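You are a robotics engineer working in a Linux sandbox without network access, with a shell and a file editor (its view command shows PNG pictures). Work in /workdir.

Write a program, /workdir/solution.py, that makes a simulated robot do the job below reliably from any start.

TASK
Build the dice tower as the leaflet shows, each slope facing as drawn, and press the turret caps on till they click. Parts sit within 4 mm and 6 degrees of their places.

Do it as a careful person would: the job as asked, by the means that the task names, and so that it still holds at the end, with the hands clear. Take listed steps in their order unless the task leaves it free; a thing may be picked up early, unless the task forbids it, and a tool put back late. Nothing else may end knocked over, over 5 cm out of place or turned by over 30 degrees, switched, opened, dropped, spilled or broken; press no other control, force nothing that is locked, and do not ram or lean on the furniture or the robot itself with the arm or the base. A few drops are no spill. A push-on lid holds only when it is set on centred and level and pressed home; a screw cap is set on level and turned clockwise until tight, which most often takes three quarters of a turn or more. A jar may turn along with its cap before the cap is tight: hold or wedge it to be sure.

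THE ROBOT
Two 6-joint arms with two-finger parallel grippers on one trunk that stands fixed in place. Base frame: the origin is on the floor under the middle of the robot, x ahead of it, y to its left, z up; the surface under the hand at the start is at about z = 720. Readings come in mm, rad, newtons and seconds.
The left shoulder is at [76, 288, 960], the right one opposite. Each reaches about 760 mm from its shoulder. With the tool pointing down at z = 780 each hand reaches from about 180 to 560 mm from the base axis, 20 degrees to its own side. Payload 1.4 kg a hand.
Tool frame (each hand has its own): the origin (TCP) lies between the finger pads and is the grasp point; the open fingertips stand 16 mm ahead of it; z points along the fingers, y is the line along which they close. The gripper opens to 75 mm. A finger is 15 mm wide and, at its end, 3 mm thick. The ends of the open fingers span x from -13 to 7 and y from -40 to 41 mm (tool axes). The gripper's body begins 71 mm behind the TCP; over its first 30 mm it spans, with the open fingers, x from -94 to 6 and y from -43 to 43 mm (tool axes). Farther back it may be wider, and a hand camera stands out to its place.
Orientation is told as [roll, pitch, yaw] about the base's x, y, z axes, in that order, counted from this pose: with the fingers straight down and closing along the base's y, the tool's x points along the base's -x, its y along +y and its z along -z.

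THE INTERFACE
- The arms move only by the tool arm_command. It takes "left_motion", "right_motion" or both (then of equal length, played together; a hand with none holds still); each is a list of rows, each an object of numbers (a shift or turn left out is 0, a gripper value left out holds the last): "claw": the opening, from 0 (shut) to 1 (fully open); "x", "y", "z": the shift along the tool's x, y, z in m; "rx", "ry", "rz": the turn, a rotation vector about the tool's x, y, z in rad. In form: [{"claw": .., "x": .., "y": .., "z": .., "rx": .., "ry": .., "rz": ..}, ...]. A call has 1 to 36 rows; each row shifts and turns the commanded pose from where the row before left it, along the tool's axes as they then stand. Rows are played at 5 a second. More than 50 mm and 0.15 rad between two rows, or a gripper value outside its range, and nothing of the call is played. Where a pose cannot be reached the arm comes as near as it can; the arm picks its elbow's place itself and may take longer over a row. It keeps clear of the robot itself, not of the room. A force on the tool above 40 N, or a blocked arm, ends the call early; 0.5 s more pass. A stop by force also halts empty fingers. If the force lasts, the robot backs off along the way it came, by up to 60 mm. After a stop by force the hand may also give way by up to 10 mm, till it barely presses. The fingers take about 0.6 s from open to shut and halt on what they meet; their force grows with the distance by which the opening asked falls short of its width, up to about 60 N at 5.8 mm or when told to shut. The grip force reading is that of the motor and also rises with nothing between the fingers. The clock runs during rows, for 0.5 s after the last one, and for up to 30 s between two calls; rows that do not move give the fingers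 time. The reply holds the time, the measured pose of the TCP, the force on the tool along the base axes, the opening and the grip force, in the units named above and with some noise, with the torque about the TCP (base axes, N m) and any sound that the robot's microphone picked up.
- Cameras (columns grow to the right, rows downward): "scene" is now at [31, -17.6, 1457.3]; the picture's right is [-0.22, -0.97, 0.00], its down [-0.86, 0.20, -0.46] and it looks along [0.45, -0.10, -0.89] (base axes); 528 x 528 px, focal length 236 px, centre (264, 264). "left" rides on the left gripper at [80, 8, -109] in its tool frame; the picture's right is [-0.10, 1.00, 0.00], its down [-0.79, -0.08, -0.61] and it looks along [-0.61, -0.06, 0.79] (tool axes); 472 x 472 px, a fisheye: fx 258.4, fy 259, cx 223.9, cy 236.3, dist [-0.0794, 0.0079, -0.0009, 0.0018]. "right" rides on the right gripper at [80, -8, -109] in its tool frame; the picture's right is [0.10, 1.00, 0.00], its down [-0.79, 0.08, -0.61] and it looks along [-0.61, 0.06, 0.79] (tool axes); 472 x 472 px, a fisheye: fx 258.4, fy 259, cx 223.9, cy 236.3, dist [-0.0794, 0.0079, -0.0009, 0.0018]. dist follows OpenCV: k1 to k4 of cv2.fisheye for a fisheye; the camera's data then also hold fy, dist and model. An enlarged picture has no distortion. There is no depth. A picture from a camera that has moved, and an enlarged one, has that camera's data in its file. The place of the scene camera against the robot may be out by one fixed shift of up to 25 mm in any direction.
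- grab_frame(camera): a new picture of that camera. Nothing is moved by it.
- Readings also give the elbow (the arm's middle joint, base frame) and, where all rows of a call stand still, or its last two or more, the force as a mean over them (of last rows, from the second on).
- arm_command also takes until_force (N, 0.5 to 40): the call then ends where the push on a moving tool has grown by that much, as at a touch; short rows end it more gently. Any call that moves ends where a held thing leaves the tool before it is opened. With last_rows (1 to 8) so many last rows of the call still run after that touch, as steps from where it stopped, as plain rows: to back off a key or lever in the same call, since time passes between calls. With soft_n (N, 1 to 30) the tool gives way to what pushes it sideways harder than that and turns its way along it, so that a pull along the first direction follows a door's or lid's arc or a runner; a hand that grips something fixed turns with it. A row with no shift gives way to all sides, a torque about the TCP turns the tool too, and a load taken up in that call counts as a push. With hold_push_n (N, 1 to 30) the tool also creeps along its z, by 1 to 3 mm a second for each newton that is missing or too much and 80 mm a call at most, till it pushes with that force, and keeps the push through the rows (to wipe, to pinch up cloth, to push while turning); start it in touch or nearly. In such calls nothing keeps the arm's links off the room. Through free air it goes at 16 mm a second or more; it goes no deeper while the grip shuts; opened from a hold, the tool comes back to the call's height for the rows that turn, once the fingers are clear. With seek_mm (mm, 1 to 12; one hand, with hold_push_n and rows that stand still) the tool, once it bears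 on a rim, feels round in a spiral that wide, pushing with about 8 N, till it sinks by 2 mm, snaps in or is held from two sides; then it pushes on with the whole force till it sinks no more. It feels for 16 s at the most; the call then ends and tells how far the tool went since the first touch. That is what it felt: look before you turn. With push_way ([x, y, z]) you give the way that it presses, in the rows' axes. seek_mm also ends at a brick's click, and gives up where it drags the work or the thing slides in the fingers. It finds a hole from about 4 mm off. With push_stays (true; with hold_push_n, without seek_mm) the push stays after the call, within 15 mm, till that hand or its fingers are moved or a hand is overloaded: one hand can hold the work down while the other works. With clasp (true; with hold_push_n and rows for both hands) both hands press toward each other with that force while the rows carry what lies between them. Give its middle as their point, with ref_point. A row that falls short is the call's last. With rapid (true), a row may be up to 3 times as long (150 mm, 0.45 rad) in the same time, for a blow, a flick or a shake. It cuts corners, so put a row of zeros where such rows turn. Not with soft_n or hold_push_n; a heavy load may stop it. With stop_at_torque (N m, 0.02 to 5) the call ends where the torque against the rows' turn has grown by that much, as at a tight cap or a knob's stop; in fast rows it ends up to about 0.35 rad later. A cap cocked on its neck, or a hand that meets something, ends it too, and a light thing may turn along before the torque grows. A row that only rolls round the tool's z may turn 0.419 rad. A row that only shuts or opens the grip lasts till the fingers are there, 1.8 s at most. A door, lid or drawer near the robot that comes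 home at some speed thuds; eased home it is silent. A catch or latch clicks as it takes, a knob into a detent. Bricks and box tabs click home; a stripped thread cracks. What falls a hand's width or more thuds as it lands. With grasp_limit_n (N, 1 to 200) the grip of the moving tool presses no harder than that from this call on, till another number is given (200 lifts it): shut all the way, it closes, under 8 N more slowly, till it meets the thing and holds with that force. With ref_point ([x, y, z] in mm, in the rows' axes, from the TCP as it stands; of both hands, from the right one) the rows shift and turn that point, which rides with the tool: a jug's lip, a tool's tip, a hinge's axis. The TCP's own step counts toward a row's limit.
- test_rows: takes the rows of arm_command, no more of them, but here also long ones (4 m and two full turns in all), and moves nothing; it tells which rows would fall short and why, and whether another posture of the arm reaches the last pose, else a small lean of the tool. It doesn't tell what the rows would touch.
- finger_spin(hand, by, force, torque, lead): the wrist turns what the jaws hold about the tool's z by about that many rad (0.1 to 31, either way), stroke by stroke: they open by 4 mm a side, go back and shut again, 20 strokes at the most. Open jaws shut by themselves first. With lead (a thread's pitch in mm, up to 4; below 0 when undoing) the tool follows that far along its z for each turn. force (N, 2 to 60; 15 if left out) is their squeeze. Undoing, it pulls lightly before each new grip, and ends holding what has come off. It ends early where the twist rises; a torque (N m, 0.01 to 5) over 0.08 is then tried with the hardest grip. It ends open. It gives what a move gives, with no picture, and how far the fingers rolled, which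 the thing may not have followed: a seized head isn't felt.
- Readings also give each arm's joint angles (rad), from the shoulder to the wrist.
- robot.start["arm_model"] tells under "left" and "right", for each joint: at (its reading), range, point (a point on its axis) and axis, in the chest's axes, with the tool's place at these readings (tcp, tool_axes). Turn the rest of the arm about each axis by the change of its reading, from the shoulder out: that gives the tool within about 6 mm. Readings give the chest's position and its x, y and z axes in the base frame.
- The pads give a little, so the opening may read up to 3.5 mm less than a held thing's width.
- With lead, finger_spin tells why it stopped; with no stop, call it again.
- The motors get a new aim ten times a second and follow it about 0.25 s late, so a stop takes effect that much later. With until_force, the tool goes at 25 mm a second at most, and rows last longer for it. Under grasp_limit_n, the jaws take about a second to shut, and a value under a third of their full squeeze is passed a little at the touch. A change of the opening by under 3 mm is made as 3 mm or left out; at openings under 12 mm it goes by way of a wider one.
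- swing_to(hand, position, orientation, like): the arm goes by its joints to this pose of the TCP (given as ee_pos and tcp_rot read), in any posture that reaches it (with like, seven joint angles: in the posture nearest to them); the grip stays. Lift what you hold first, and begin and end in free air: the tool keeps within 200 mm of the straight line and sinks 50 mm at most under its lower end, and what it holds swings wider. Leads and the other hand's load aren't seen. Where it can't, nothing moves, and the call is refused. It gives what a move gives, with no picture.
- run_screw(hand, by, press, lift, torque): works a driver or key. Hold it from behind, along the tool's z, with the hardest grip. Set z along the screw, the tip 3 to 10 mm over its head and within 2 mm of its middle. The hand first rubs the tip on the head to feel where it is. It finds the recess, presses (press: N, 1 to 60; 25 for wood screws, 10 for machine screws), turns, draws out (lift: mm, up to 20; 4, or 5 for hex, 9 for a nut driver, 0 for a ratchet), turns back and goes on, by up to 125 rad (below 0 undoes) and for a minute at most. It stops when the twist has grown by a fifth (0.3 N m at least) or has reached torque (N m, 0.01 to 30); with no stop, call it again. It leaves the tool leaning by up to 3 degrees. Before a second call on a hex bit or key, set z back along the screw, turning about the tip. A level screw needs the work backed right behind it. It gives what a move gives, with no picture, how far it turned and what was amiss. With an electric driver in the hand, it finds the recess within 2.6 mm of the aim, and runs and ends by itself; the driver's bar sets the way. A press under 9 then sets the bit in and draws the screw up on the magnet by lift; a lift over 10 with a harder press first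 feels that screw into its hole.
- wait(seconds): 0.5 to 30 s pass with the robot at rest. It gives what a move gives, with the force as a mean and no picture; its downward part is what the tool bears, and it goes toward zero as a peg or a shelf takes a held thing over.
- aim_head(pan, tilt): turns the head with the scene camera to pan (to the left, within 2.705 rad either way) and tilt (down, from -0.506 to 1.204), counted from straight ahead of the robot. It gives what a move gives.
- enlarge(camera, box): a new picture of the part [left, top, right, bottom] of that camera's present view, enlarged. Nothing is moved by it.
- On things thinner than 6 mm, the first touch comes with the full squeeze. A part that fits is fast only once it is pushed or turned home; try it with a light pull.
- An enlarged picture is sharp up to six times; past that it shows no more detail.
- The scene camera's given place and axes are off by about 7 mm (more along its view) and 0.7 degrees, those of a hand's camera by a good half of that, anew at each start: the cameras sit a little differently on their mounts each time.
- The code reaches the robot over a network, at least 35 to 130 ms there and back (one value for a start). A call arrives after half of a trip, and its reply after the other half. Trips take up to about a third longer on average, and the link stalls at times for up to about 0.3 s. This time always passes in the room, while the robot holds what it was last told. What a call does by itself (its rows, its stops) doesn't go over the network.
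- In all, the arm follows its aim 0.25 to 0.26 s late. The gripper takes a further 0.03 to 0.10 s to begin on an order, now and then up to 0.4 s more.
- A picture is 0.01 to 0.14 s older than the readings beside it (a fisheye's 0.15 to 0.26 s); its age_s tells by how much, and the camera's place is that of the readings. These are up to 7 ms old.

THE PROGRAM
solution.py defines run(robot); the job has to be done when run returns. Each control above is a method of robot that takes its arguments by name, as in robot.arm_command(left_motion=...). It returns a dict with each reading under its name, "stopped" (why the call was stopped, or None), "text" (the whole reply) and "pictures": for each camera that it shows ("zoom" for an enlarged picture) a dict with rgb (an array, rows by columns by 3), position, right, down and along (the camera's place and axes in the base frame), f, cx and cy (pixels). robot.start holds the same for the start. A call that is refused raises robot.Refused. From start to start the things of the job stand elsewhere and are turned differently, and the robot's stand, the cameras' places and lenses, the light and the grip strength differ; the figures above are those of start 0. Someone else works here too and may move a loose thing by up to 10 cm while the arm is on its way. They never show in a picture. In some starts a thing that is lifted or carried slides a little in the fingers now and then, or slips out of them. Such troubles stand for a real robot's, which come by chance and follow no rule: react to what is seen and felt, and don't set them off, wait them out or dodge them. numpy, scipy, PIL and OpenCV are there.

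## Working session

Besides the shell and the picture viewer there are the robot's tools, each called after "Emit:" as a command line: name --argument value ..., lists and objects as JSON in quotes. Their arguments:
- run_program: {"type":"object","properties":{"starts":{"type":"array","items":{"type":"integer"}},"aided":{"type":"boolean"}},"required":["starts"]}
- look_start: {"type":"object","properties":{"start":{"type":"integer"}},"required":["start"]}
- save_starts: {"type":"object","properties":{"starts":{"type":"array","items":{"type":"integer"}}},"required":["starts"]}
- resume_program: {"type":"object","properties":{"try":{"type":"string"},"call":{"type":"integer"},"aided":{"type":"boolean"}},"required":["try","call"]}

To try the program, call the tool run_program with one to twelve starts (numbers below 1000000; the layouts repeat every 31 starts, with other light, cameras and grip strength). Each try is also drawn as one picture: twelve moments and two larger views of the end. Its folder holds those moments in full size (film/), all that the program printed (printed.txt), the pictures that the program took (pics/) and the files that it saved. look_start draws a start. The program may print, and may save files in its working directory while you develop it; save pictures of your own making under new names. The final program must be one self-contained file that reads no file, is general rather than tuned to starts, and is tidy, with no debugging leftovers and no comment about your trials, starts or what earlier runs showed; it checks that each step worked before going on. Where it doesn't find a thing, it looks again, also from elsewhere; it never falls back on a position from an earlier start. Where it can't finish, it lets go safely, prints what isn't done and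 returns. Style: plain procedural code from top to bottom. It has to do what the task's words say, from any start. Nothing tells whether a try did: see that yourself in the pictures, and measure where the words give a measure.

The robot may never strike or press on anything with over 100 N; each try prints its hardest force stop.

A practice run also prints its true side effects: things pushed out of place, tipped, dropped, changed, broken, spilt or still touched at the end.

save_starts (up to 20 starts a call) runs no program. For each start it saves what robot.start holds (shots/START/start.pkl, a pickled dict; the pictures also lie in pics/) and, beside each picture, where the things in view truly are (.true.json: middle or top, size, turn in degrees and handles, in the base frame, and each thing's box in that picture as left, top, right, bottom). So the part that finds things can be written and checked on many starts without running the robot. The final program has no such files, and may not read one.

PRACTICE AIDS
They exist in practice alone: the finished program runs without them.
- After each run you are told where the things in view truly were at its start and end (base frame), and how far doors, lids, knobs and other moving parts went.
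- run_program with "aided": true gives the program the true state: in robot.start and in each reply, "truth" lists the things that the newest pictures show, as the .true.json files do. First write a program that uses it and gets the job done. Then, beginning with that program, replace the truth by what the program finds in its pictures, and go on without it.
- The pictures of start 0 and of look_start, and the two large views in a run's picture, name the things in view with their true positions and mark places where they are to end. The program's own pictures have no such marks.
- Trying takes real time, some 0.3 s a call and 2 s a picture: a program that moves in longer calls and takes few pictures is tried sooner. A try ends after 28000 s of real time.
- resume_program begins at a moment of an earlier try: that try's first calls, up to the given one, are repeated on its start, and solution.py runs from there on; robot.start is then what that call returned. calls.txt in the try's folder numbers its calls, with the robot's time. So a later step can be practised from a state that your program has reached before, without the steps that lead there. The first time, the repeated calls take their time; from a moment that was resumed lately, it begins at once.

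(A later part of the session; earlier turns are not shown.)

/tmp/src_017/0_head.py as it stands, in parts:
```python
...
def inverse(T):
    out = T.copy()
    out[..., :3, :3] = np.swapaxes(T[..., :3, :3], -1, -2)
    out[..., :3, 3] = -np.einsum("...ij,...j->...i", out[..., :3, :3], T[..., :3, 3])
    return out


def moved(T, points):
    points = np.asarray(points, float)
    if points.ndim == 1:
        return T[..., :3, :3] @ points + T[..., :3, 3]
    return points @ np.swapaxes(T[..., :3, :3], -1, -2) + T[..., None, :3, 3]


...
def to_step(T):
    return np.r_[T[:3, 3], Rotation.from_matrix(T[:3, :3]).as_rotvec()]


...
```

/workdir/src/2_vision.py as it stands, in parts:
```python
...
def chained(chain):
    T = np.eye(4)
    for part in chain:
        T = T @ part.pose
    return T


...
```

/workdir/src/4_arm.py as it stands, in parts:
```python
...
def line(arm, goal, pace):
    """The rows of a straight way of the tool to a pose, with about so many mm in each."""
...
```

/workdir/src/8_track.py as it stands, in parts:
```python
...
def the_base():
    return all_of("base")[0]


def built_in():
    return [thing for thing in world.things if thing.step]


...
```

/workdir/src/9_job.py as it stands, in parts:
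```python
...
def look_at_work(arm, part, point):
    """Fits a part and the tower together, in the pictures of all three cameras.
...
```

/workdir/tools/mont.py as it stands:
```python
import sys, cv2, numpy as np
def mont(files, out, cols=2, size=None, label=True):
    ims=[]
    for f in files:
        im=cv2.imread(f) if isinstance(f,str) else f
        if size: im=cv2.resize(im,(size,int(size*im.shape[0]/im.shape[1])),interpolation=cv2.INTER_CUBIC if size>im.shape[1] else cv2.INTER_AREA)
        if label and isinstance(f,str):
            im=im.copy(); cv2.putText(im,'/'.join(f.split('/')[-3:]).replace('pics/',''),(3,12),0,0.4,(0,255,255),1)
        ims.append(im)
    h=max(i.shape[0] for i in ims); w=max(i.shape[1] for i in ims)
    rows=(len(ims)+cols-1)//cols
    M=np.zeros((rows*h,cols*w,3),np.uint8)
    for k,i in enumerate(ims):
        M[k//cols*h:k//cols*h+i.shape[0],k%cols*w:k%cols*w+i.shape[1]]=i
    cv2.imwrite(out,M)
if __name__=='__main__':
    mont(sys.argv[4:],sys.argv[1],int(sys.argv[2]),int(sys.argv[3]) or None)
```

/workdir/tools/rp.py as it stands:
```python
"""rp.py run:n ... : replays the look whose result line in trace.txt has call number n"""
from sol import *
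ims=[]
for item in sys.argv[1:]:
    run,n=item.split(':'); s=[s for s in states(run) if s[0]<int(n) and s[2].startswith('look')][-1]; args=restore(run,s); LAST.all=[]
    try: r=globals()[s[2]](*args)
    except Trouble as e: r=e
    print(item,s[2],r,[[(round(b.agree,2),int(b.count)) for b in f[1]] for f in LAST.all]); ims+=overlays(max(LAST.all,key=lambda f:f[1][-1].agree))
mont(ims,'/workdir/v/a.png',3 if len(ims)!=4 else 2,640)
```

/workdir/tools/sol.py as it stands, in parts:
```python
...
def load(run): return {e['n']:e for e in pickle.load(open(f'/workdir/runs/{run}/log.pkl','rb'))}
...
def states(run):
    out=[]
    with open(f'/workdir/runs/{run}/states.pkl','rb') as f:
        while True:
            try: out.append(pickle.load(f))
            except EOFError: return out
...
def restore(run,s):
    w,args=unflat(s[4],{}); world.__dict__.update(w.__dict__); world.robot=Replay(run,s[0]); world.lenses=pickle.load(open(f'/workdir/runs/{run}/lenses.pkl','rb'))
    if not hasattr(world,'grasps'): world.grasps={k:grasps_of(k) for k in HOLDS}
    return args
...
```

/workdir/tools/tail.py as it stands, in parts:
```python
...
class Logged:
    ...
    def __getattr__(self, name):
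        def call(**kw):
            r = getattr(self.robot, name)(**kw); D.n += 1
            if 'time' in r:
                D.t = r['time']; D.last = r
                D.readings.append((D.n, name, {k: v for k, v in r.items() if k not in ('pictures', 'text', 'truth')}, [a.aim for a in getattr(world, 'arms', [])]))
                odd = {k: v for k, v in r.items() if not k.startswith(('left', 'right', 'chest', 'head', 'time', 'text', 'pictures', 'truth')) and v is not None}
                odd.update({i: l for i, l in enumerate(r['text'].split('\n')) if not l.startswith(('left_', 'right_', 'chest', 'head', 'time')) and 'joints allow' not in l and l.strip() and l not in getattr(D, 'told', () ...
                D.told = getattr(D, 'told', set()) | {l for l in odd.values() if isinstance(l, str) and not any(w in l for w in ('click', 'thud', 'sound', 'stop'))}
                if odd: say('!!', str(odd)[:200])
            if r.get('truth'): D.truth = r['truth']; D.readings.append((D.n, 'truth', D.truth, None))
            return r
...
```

View /workdir/v/a.png

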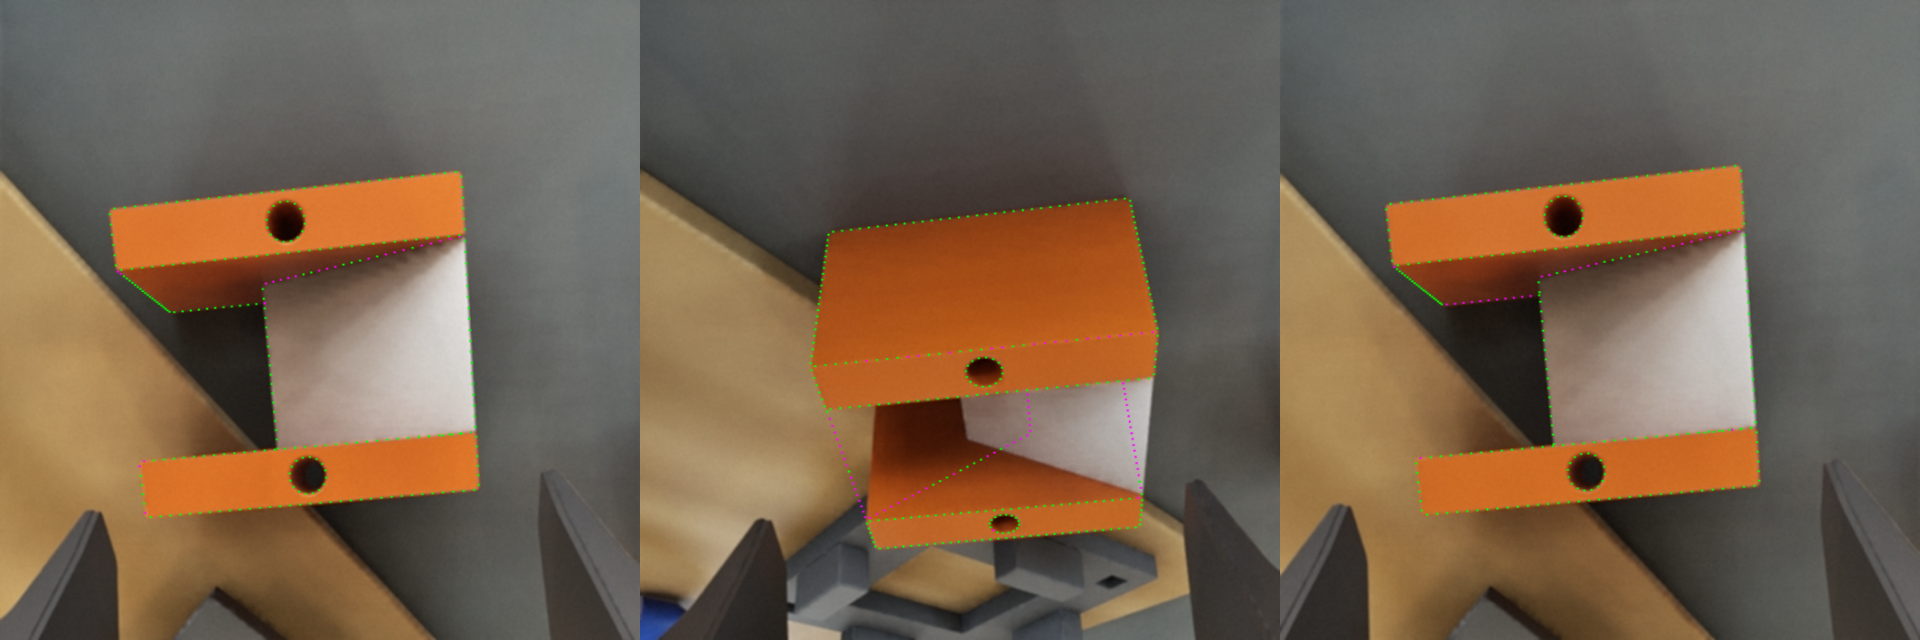

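```bash
cd /workdir && grep -n "RAISE" runs/021_start2/trace.txt | sed 's/  */ /g' | cut -c1-130 | head -9; n=$(grep -m1 "force on the tool" runs/021_start2/trace.txt | awk '{print $1}'); tools/show 021_start2 $((n-14)) $n 170 | tail -9
```

```text
38: 51 139.8 RAISE take Trouble('the ramp is not where it was') 
47: 61 167.1 RAISE do_step Replan() 
110: 129 300.8 RAISE lower_to Trouble('the right arm did not get there (stopped in row 5 (right hand): the force on the tool passe
255: 234 496.4 RAISE build_in Trouble('the left arm did not get there (stopped in row 8 (left hand): the held thing left the tool;
267: 244 519.4 RAISE do_step Replan() 
906: 782 1395.6 RAISE build_in Trouble('the wall does not go into its place') 
1072: 928 1642.1 RAISE check_seat Trouble('the wall does not sit right') 
1088: 940 1673.4 RAISE do_step Replan() 
1092: 940 1673.4 RAISE do_step Trouble('no way to take the wall') 
 115 277.6 = find_in_fingers True q 0.83 grip [-3.1 -0.4 39.3 -0.7 -149.5 -0.4] vs truth [-2.0 2.1 1.1]
 115 277.6 post_watch right step0 
 116 285.7 hover_at right step0 122 0.70 
 119 285.7 = look_at_work 91/1390 88/608 d [-0.3 0.0 0.1][-0.1 0.2 -0.1] in base [-3.0 2.1 172.2 -0.4 0.6 0.5] vs truth [-2.2 2.1 1.1]
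 120 288.6 = line_up 0.82 in 0
 123 288.6 = look_at_work 94/1108 89/585 d [0.0 0.0 0.0][0.0 -0.0 0.0] in base [0.6 0.9 149.1 0.1 -0.3 0.1] vs truth [-1.7 1.6 1.1]
 124 291.5 = enter True h 115.3
 124 291.5 lower_to right step0 0 
 128 300.1 !! {'stopped': 'stopped in row 5 (right hand): the force on the tool passed its limit at 40 N (the readings are from after the stop); the commanded pose is now
```

```bash
cd /workdir && awk '/do_step 7/{f=1} f' runs/021_start2/trace.txt | grep -E "jiggle|= enter|= lower_to|look_at_work|RAISE" | sed 's/  */ /g; s/ cpu [0-9.]*//; s/look_at_work .* \([0-9]*\/[0-9]*\) d .*in base/law \1/' | cut -c1-120 | head -42
```

```text
(no output)
```

```bash
cd /workdir && tools/show 021_start2 690 930 | grep -E "jiggle|= enter|= lower_to|look_at_work|RAISE|take " | sed 's/look_at_work .* \([0-9]*\/[0-9]*\) d .*in base/law \1/; s/ vs truth.*//; s/^[0-9]* [0-9.]* //' | cut -c1-100 | awk 'NR<=24 || NR>62' | head -60; python3 - <<'E'
import pickle,numpy as np
R=pickle.load(open('/workdir/runs/021_start2/readings.pkl','rb'))
for n,name,r,aims in R:
    if 123<=n<=130 and name not in('truth','enlarge'): print(n,r['right_ee_pos'],r['right_contact_force'],r['right_finger_gap'])
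E
```

```text
1251.7 = jiggle 7 2.9 h 4.2 -> 3.1 top 3.2 off [0.9 0.3]
1257.2 = jiggle 9 3.4 h 4.4 -> 2.8 top 2.9 off [0.1 1.5]
1257.2 = lower_to False h 2.8
1263.0 = law 93/355 [1.6 46.3 192.2 -0.6 0.5 -0.1]
1268.0 = law 94/368 [-0.4 45.3 185.1 0.8 -0.2 -0.6]
1272.1 = enter True h 150.9
1273.8 = lower_to True h 142.4
1273.8 = law 93/357 [-1.4 42.2 165.3 0.0 0.3 -0.1]
1280.8 = law 93/364 [1.2 46.9 162.9 0.9 -0.2 -1.5]
1287.7 = law 92/367 [1.9 46.5 163.0 1.0 -0.1 -1.7]
1308.5 = law 87/363 [3.8 49.3 163.4 1.8 -0.5 -3.2]
1329.4 = law 86/364 [4.7 49.8 162.5 2.2 -0.9 -4.7]
1350.7 = law 85/365 [5.9 49.7 162.5 1.9 -1.2 -4.6]
1377.6 = jiggle 2.0 1.2 h 139.3 -> 138.8 top 139.8 off [5.6 4.5]
1381.5 = jiggle 2.0 1.8 h 138.8 -> 138.5 top 139.8 off [7.4 5.8]
1385.5 = jiggle 2.0 2.4 h 138.5 -> 138.3 top 139.7 off [7.7 3.8]
1389.5 = jiggle 2.0 3.0 h 138.3 -> 138.1 top 139.7 off [8.1 1.5]
1393.4 = jiggle 2.0 3.6 h 138.1 -> 138.2 top 140.3 off [12.1 0.7]
1393.4 = enter False h 138.2
1395.6 RAISE build_in Trouble('the wall does not go into its place') 
1431.0 = law 94/314 [-6.9 42.4 191.2 -1.4 1.5 0.3]
1441.2 = law 90/456 [1.9 48.6 182.2 0.1 0.4 -4.8]
1445.0 = enter True h 145.9
1445.0 = lower_to True h 145.9
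124 [366.6, -106.0, 891.2] [-0.6, -0.1, -0.9] 57.3
125 [366.8, -105.9, 859.2] [-0.8, 0.2, -0.7] 57.3
126 [366.7, -105.6, 827.8] [-0.5, 0.1, -0.5] 57.3
127 [366.4, -105.0, 797.7] [-1.3, -1.1, -1.4] 57.3
128 [366.5, -105.1, 778.9] [-2.1, -0.5, 2.2] 57.3
129 [366.6, -104.9, 779.1] [-2.3, -0.1, 2.8] 57.3
```

```bash
cd /workdir && tools/show 021_start2 655 775 | grep -vE "= set_fingers|^[0-9]* [0-9.]* (hover_at|lower_to)" | sed 's/look_at_work .* \([0-9]*\/[0-9]*\) d \(.*\)in base/law \1 \2/; s/ vs truth.*//' | cut -c1-130 | sed -n '3,16p;24,34p'; python3 - <<'E'
import pickle,numpy as np
R=pickle.load(open('/workdir/runs/021_start2/readings.pkl','rb'))
for n,name,r,aims in R:
    if 715<=n<=748 and name not in('truth','enlarge') and n%2: print(n,r['right_ee_pos'],r['right_contact_force'],r['right_finger_gap'],np.round(r['right_joint angles'],3)[[0,1,3,4,5,6]],np.round(aims[1],3))
E
```

```text
 658 1198.0 !! {'stops so far': '1, the hardest at 40 N', 21: 'stops so far: 1, the hardest at 40 N'}
 659 1199.6 !! {'stops so far': '1, the hardest at 40 N', 21: 'stops so far: 1, the hardest at 40 N'}
 659 1199.6 = line_up 0.67 in 3
 662 1199.6 = law 85/364 [-0.2 0.0 0.2][0.0 0.0 0.0]  [-0.5 45.7 162.0 -0.5 -0.7 -0.1]
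 663 1203.4 !! {'stops so far': '1, the hardest at 40 N', 21: 'stops so far: 1, the hardest at 40 N'}
 664 1205.0 !! {'stops so far': '1, the hardest at 40 N', 21: 'stops so far: 1, the hardest at 40 N'}
 665 1206.6 !! {'stops so far': '1, the hardest at 40 N', 21: 'stops so far: 1, the hardest at 40 N'}
 666 1208.1 !! {'stops so far': '1, the hardest at 40 N', 21: 'stops so far: 1, the hardest at 40 N'}
 667 1209.7 !! {'stops so far': '1, the hardest at 40 N', 21: 'stops so far: 1, the hardest at 40 N'}
 668 1211.2 !! {'stops so far': '1, the hardest at 40 N', 21: 'stops so far: 1, the hardest at 40 N'}
 669 1212.8 !! {'stops so far': '1, the hardest at 40 N', 21: 'stops so far: 1, the hardest at 40 N'}
 669 1212.8 = line_up 0.84 in 7
 672 1212.8 = law 91/370 [0.2 -0.0 -0.3][0.1 0.2 -0.1]  [2.4 44.2 162.2 -0.6 -0.7 -0.1]
 673 1216.5 !! {'stops so far': '1, the hardest at 40 N', 21: 'stops so far: 1, the hardest at 40 N'}
 680 1225.7 !! {'stops so far': '1, the hardest at 40 N', 21: 'stops so far: 1, the hardest at 40 N'}
 681 1228.0 !! {'stops so far': '1, the hardest at 40 N', 21: 'stops so far: 1, the hardest at 40 N'}
 682 1230.4 !! {'stops so far': '1, the hardest at 40 N', 21: 'stops so far: 1, the hardest at 40 N'}
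 683 1232.8 !! {'stops so far': '1, the hardest at 40 N', 21: 'stops so far: 1, the hardest at 40 N'}
 684 1234.7 !! {'stops so far': '1, the hardest at 40 N', 21: 'stops so far: 1, the hardest at 40 N'}
 685 1236.5 !! {'stops so far': '1, the hardest at 40 N', 21: 'stops so far: 1, the hardest at 40 N'}
 686 1240.4 !! {'stops so far': '1, the hardest at 40 N', 21: 'stops so far: 1, the hardest at 40 N'}
 686 1240.4 = jiggle 3 1.9 h 4.5 -> 4.0 top 4.1 off [-0.9 1.5]
 687 1242.2 !! {'stops so far': '1, the hardest at 40 N', 21: 'stops so far: 1, the hardest at 40 N'}
 688 1246.2 !! {'stops so far': '1, the hardest at 40 N', 21: 'stops so far: 1, the hardest at 40 N'}
 688 1246.2 = jiggle 5 2.4 h 4.5 -> 3.6 top 3.7 off [0.4 0.7]
715 [400.1, -67.3, 1007.6] [0.4, -0.1, 1.9] 2.9 [0.695 0.297 1.401 1.075 2.014 0.951] [0.7   0.294 1.404 1.074 0.452 0.955]
719 [401.1, -67.7, 1007.8] [0.3, -0.3, -0.6] 2.9 [0.693 0.298 1.401 1.075 2.019 0.965] [0.702 0.297 1.403 1.075 0.456 0.974]
721 [401.1, -67.3, 1007.8] [-1.3, -1.0, 1.4] 2.9 [0.695 0.298 1.401 1.075 2.019 0.97 ] [0.701 0.298 1.403 1.075 0.453 0.973]
723 [401.0, -67.2, 1007.8] [0.0, -0.7, 2.8] 2.9 [0.695 0.298 1.401 1.075 2.019 0.97 ] [0.701 0.299 1.403 1.074 0.452 0.973]
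725 [401.1, -67.1, 1007.3] [-0.7, -0.3, 2.7] 2.9 [0.695 0.298 1.401 1.073 2.019 0.97 ] [0.701 0.301 1.403 1.074 0.452 0.973]
727 [401.6, -67.0, 1007.6] [-0.3, -1.3, 3.0] 2.9 [0.693 0.3   1.4   1.073 2.019 0.974] [0.702 0.299 1.41  1.072 0.453 0.983]
729 [401.9, -66.5, 1007.4] [-0.5, -1.3, 2.7] 2.9 [0.693 0.304 1.396 1.077 2.019 0.976] [0.7   0.303 1.399 1.082 0.451 0.985]
735 [403.2, -67.0, 1006.8] [-0.5, -0.4, 1.6] 2.9 [0.693 0.298 1.408 1.065 2.028 0.995] [0.701 0.3   1.411 1.072 0.457 0.994]
737 [404.1, -67.0, 1006.6] [0.4, -0.2, 2.1] 2.9 [0.695 0.3   1.408 1.063 2.035 1.014] [0.702 0.299 1.415 1.076 0.46  1.009]
739 [404.0, -67.2, 1006.6] [-1.4, -0.4, 3.1] 2.9 [0.695 0.3   1.408 1.065 2.035 1.011] [0.702 0.299 1.414 1.081 0.459 1.011]
741 [402.8, -67.4, 1006.5] [0.5, 0.7, 3.6] 2.9 [0.695 0.3   1.407 1.072 2.033 1.011] [0.702 0.298 1.415 1.085 0.457 1.011]
743 [402.3, -66.7, 1006.4] [-1.4, -0.1, 2.7] 2.9 [0.695 0.3   1.407 1.07  2.03  1.007] [0.702 0.3   1.411 1.086 0.453 1.003]
745 [402.0, -67.4, 1006.4] [-1.1, -1.3, 2.2] 2.9 [0.695 0.3   1.405 1.073 2.03  1.007] [0.702 0.3   1.413 1.087 0.454 1.006]
```

```bash
cd /workdir && sed -i 's/grep -v "joints allow"/grep -v "joints allow" | grep -v "stops so far"/' tools/show && sed -i "s/and 'joints allow' not in l/and 'joints allow' not in l and 'so far' not in l/; s/'time', 'text', 'pictures', 'truth')) and v/'time', 'text', 'pictures', 'truth', 'stops')) and v/" tools/tail.py && cat > /tmp/q.py <<'E'
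import sys; sys.path.insert(0,'tools')
from sol import *
run='021_start2'
for s in states(run):
    if s[2]=='look_at_work' and 400<s[0]<720 and (s[0]>625 or s[0]%4==0):
        a=restore(run,s); b=the_base().pose; print(s[0],a[1].kind,'base z %.1f tilt'%b[2,3],np.degrees(b[2,:2]),'posts z',[round(p.seat[2,3],1) for p in built_in() if p.kind=='post'],'grip',to_step(a[0].grip)[:3])
E
python3 /tmp/q.py; tools/show 021_start2 600 665 | grep -E "look_at|find_in" | sed 's/look_at_work .* \([0-9]*\/[0-9]*\) d \(.*\)in base/law \1 \2/' | cut -c1-150; python3 tools/rp.py 021_start2:662 | cut -c1-50
```

```text
508 post base z 720.4 tilt [-0.23  0.31] posts z [np.float64(8.5), np.float64(8.5), np.float64(8.0)] grip [77.65 -0.25 99.67]
512 post base z 720.5 tilt [-0.21  0.38] posts z [np.float64(8.5), np.float64(8.7), np.float64(8.1)] grip [77.62 -0.32 99.74]
540 wall base z 720.5 tilt [-0.08  0.28] posts z [np.float64(8.6), np.float64(8.6), np.float64(8.1), np.float64(8.3)] grip [ 64.19  -0.81 108.16]
600 wall base z 721.5 tilt [-0.09  0.05] posts z [np.float64(7.8), np.float64(8.2), np.float64(7.7), np.float64(8.4)] grip [ 65.73  -1.   104.6 ]
604 wall base z 721.5 tilt [-0.09 -0.02] posts z [np.float64(7.7), np.float64(7.9), np.float64(7.7), np.float64(8.4)] grip [ 65.79  -1.02 104.87]
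628 wall base z 721.5 tilt [-0.16  0.12] posts z [np.float64(7.7), np.float64(7.9), np.float64(7.6), np.float64(8.3)] grip [ 66.23  -1.01 104.06]
633 wall base z 721.5 tilt [-0.1   0.12] posts z [np.float64(7.7), np.float64(7.9), np.float64(7.6), np.float64(8.2)] grip [ 66.31   0.73 101.79]
639 wall base z 721.7 tilt [-0.1   0.18] posts z [np.float64(7.6), np.float64(7.9), np.float64(7.5), np.float64(8.3)] grip [ 65.76  -0.95 103.  ]
644 wall base z 721.9 tilt [-0.19  0.15] posts z [np.float64(7.6), np.float64(7.8), np.float64(7.5), np.float64(8.3)] grip [ 65.64  -1.07 103.04]
653 wall base z 721.7 tilt [-0.17  0.11] posts z [np.float64(7.6), np.float64(7.8), np.float64(7.5), np.float64(8.3)] grip [ 66.34  -1.03 104.04]
659 wall base z 721.6 tilt [-0.16  0.03] posts z [np.float64(7.5), np.float64(7.7), np.float64(7.7), np.float64(8.1)] grip [ 66.39  -1.08 104.07]
669 wall base z 722.1 tilt [-0.21  0.1 ] posts z [np.float64(7.5), np.float64(7.7), np.float64(7.6), np.float64(8.0)] grip [ 66.44  -1.08 103.82]
675 wall base z 721.9 tilt [-0.29  0.06] posts z [np.float64(7.5), np.float64(7.6), np.float64(7.5), np.float64(8.1)] grip [ 66.39  -1.04 104.19]
693 wall base z 721.7 tilt [-0.26  0.2 ] posts z [np.float64(7.5), np.float64(7.6), np.float64(7.5), np.float64(8.1)] grip [ 66.23  -1.01 104.11]
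698 wall base z 721.7 tilt [-0.19  0.23] posts z [np.float64(7.5), np.float64(7.6), np.float64(7.4), np.float64(8.1)] grip [ 67.15  -1.03 103.25]
703 wall base z 721.9 tilt [-0.2   0.16] posts z [np.float64(7.5), np.float64(7.6), np.float64(7.4), np.float64(8.1)] grip [ 67.38  -1.08 103.17]
709 wall base z 721.7 tilt [-0.18  0.04] posts z [np.float64(7.3), np.float64(7.5), np.float64(7.4), np.float64(8.0)] grip [ 67.43  -1.11 103.59]
715 wall base z 721.8 tilt [-0.2  -0.02] posts z [np.float64(7.2), np.float64(7.6), np.float64(7.4), np.float64(8.0)] grip [ 67.46  -1.12 103.68]
 603 1113.5 = law 91/373 [0.1 -0.0 -0.3][0.0 -0.1 -0.1]  [0.1 45.9 161.6 -0.2 0.3 0.3] vs truth [-1.2 0.1 6.6]
 607 1116.4 = law 92/368 [0.1 -0.1 0.1][-0.0 0.0 0.0]  [1.3 45.0 161.8 -0.4 0.0 0.2] vs truth [-1.6 0.6 6.9]
 624 1157.3 = law 94/356 [-0.9 0.3 0.4][0.0 0.2 0.1]  [1.7 45.5 192.0 -0.6 0.5 -0.3] vs truth [-2.4 0.4 7.1]
 631 1165.0 = law 87/246 [-0.8 1.9 1.9][-0.0 0.0 2.7]  [-1.6 46.8 186.2 0.7 0.1 2.1] vs truth [-2.3 2.0 8.3]
 636 1169.7 = law 82/440 [0.6 -1.9 -0.8][0.1 0.0 -2.8]  [3.7 41.5 179.2 0.8 0.9 -2.4] vs truth [-2.6 1.2 8.6]
 642 1176.2 = law 92/373 [0.1 -0.1 0.0][-0.1 0.0 0.1]  [0.8 46.3 182.4 0.0 -0.1 -0.3] vs truth [-2.7 0.7 7.9]
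 647 1182.0 = law 90/367 [-0.0 0.1 -1.2][0.1 0.0 -0.0]  [1.5 43.2 166.7 0.2 -0.1 0.2] vs truth [-2.9 0.8 7.0]
 656 1193.3 = law 87/367 [-0.0 -0.0 -0.1][-0.1 -0.2 0.1]  [-0.1 46.2 162.3 -0.3 -0.7 -0.4] vs truth [-2.9 0.2 6.5]
 662 1199.6 = law 85/364 [-0.2 0.0 0.2][0.0 0.0 0.0]  [-0.5 45.7 162.0 -0.5 -0.7 -0.1] vs truth [-1.9 0.6 6.7]
021_start2:662 look_at_work ([<sol.Record object a
```

View /workdir/v/a.png

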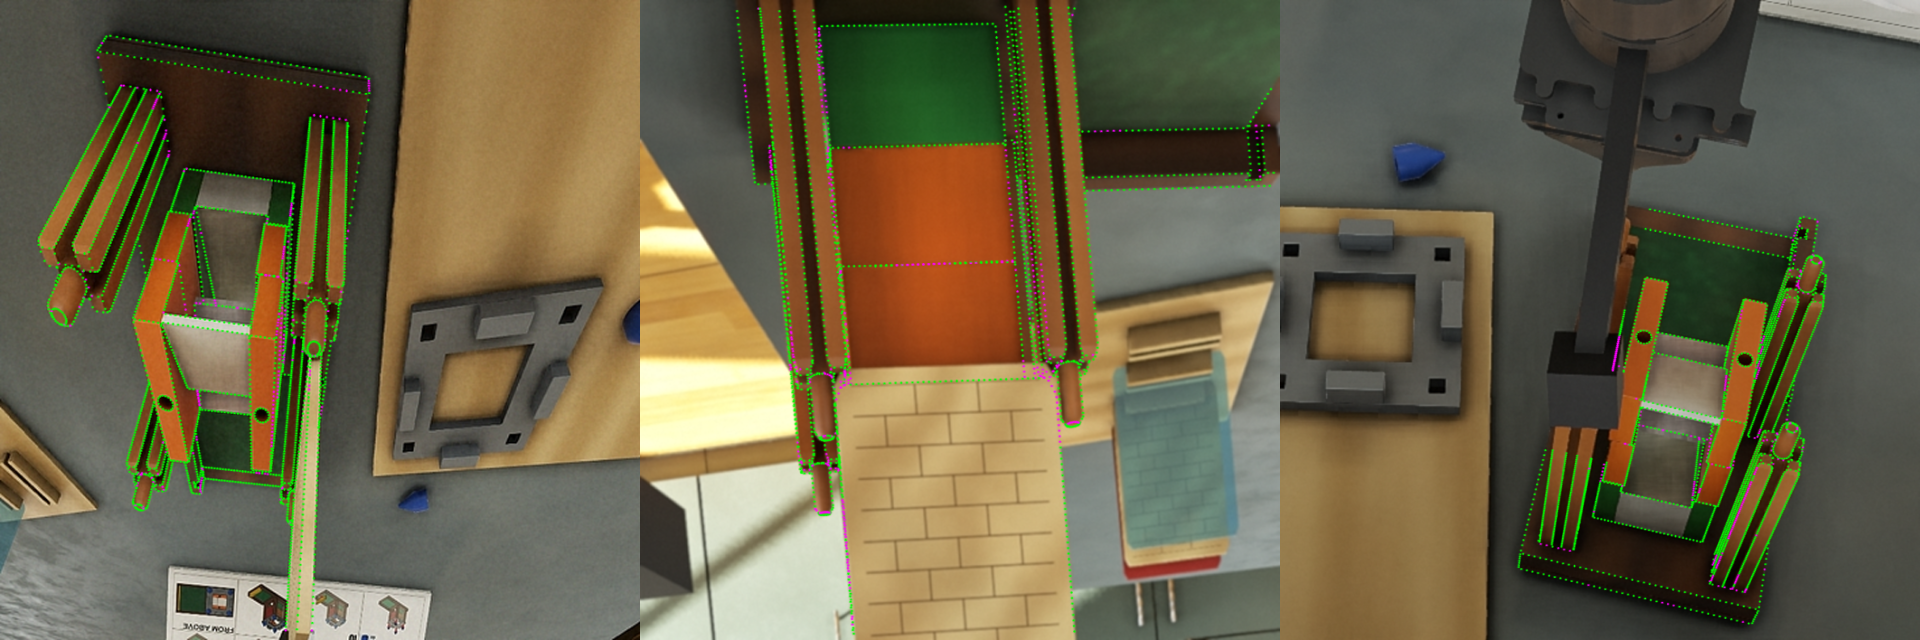

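```bash
cd /workdir && cat > /tmp/q.py <<'E'
import sys; sys.path.insert(0,'tools')
from sol import *
ims=[]
for run in ('021_start4','021_start0'):
  S=[s for s in states(run) if s[2]=='look_at_work' and s[3] in (7,8)]
  for s in (S[0],S[-1]):
    a=restore(run,s); views,q=look_at_work(*a); part=a[1]; v=views[1]
    X_,Z_=np.meshgrid(np.arange(-45,45,0.25),np.arange(138,-5,-0.25))
    C=chained(v.chain); side=np.sign(moved(inverse(part.pose),C[:3,3])[1])
    P=moved(inverse(C)@part.pose,np.stack([X_,0*X_+2*side,Z_],-1).reshape(-1,3))
    u=(P[:,:2]/P[:,2:]*v.f+v.centre if hasattr(v,'centre') else P[:,:2]/P[:,2:]*v.f+(v.cx,v.cy)).reshape(*X_.shape,2).astype(np.float32)
    im=cv2.remap(np.ascontiguousarray(v.rgb[:,:,::-1]),u[...,0],u[...,1],cv2.INTER_CUBIC)
    for z in (0,5,128,133): cv2.line(im,(0,int((138-z)*4)),(25,int((138-z)*4)),(0,255,0),1)
    for x in (-40,-35,35,40): cv2.line(im,(int((x+45)*4),556),(int((x+45)*4),572),(0,255,0),1)
    ims.append(im)
cv2.imwrite('v/a.png',np.hstack(ims))
E
python3 /tmp/q.py; sed -n '/^def as_view/,/^def trace/p;/^def search/,/^def [a-r]/p' src/2_vision.py | grep -v '^$' | head -90
```

```text
def as_view(picture, chain):
    light = cv2.GaussianBlur(picture["rgb"].astype(np.float32) ** 1.5 / 16, (0, 0), 0.7)
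    return Record(rgb=picture["rgb"], light=light, chain=chain, far=None, f=picture["f"],
                  centre=np.array([picture["cx"], picture["cy"]]) - 0.5, size=np.array(light.shape[1::-1]))
def pixels(view, points):
    """Where points, given in the camera's frame, lie in an enlarged picture."""
    return view.centre + view.f * points[..., :2] / np.maximum(points[..., 2:], 1e-3)
def hidden(solids, eyes, points):
    """Which of the points have one of the solids between them and the eye. A solid around the eye doesn't count."""
    hit = np.zeros(len(points), bool)
    reach, ray = length(eyes - points), unit(eyes - points)
    for piece in solids:
        middle = piece.points.mean(0)
        radius = length(piece.points - middle).max()
        ahead = ((middle - points) * ray).sum(1)
        i = np.flatnonzero(~hit & (length(middle - points) ** 2 - ahead ** 2 < radius ** 2) & (ahead > -radius))
        if len(i):
            rate = ray[i] @ piece.planes[:, :3].T
            t = -(points[i] @ piece.planes[:, :3].T + piece.planes[:, 3] + 0.15) / np.where(np.abs(rate) < 1e-9, 1e-9, rate)
            enter, leave = np.where(rate <= -1e-9, t, 0).max(1), np.where(rate > -1e-9, t, 1e9).min(1)
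            hit[i] = (np.maximum(enter, 0) < leave) & (leave < reach[i])
    return hit
def facing_edges(shape, eyes):
    ray = unit(eyes[..., None, :] - shape.edges)
    left, right = (ray * shape.left).sum(-1), (ray * shape.right).sum(-1)
    across = np.abs((ray * shape.along).sum(-1)) < 0.985
    return np.where(shape.smooth, left * right < 0, np.maximum(left, right) > 0.02) & across
def in_sight(view, thing, points, i, screens):
    """Those of the thing's points, numbered i, that lie in the picture with nothing in front of them."""
    pose, camera = chained(thing.chain), chained(view.chain)
    u = pixels(view, moved(inverse(camera) @ pose, points[i]))
    i = i[((u > 4) & (u < view.size - 5)).all(1)]
    for screen in screens:
        if len(i):
            into = inverse(chained(screen.chain))
            i = i[~hidden(screen.model.solids, moved(into, camera[:3, 3]), moved(into @ pose, points[i]))]
    return i
def seen_edges(view, thing, screens):
    eye = moved(inverse(chained(thing.chain)), chained(view.chain)[:3, 3])
    return in_sight(view, thing, thing.model.edges, np.flatnonzero(facing_edges(thing.model, eye)), screens)
def trace(view, thing, i):
def search(views, bodies, loose, screens=(), count=3000):
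    """Moves one link, anywhere within its doubt, to where the most model edges lie near picture edges."""
    dice, found = np.random.default_rng(0), []
    for (number, view), thing in product(enumerate(views), bodies):
        on_body, on_view = ([part is loose for part in item.chain] for item in (thing, view))
        i = seen_edges(view, thing, [*bodies, *screens]) if any(on_body) != any(on_view) else []
        if len(i):
            sign, chain = (1, thing.chain[:on_body.index(True) + 1]) if any(on_body) else (-1, view.chain[:on_view.index(True) + 1])
            u, normal, places, _ = trace(view, thing, i)
            into = inverse(chained(view.chain)) @ chained(chain)
            local = moved(inverse(into), places)
            motions = [*np.eye(3), *(np.cross(axis, local) for axis in np.eye(3))]
            slope = np.stack([pixels(view, moved(into, local + sign * 1e-4 * motion)) - u for motion in motions], -1) * 1e4
            found.append((u, slope * loose.doubt, direction_number(normal), np.full(len(i), number)))
    if not found:
        return
    u, slope, direction, owner = map(np.concatenate, zip(*found))
    some = dice.permutation(len(u))[:240]
    u, slope, direction, owner = u[some], slope[some], direction[some], owner[some]
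    def score(trials, width):
        total = 0
        for number, view in enumerate(views):
            i = owner == number
            p = (slope[i] @ trials.T + u[i, :, None] + 0.5).astype(np.int32).clip(0, view.size[:, None] - 1)
            total = total + edge_worth(width)[edge_distances(view)[direction[i, None], p[:, 1], p[:, 0]]].sum(0)
        return total / len(u) - 0.004 * (trials ** 2).sum(1)
    gain = np.einsum("nij,nik->jk", slope, slope) / len(u)
    trials = np.vstack([np.zeros(6), dice.normal(size=(count, 6))])
    for width in np.geomspace(max(np.sqrt(np.trace(gain)) / 5, 2), 1.2, 6):
        best = trials[np.argsort(-score(trials, width))[:count // 30]]
        jitter = np.linalg.cholesky(np.linalg.inv(gain / (0.6 * width) ** 2 + 6 * np.eye(6)))
        trials = np.vstack([best, np.repeat(best, 14, 0) + dice.normal(size=(14 * len(best), 6)) @ jitter.T])
    loose.pose = loose.pose @ from_step(trials[score(trials, 1.2).argmax()] * loose.doubt)
```

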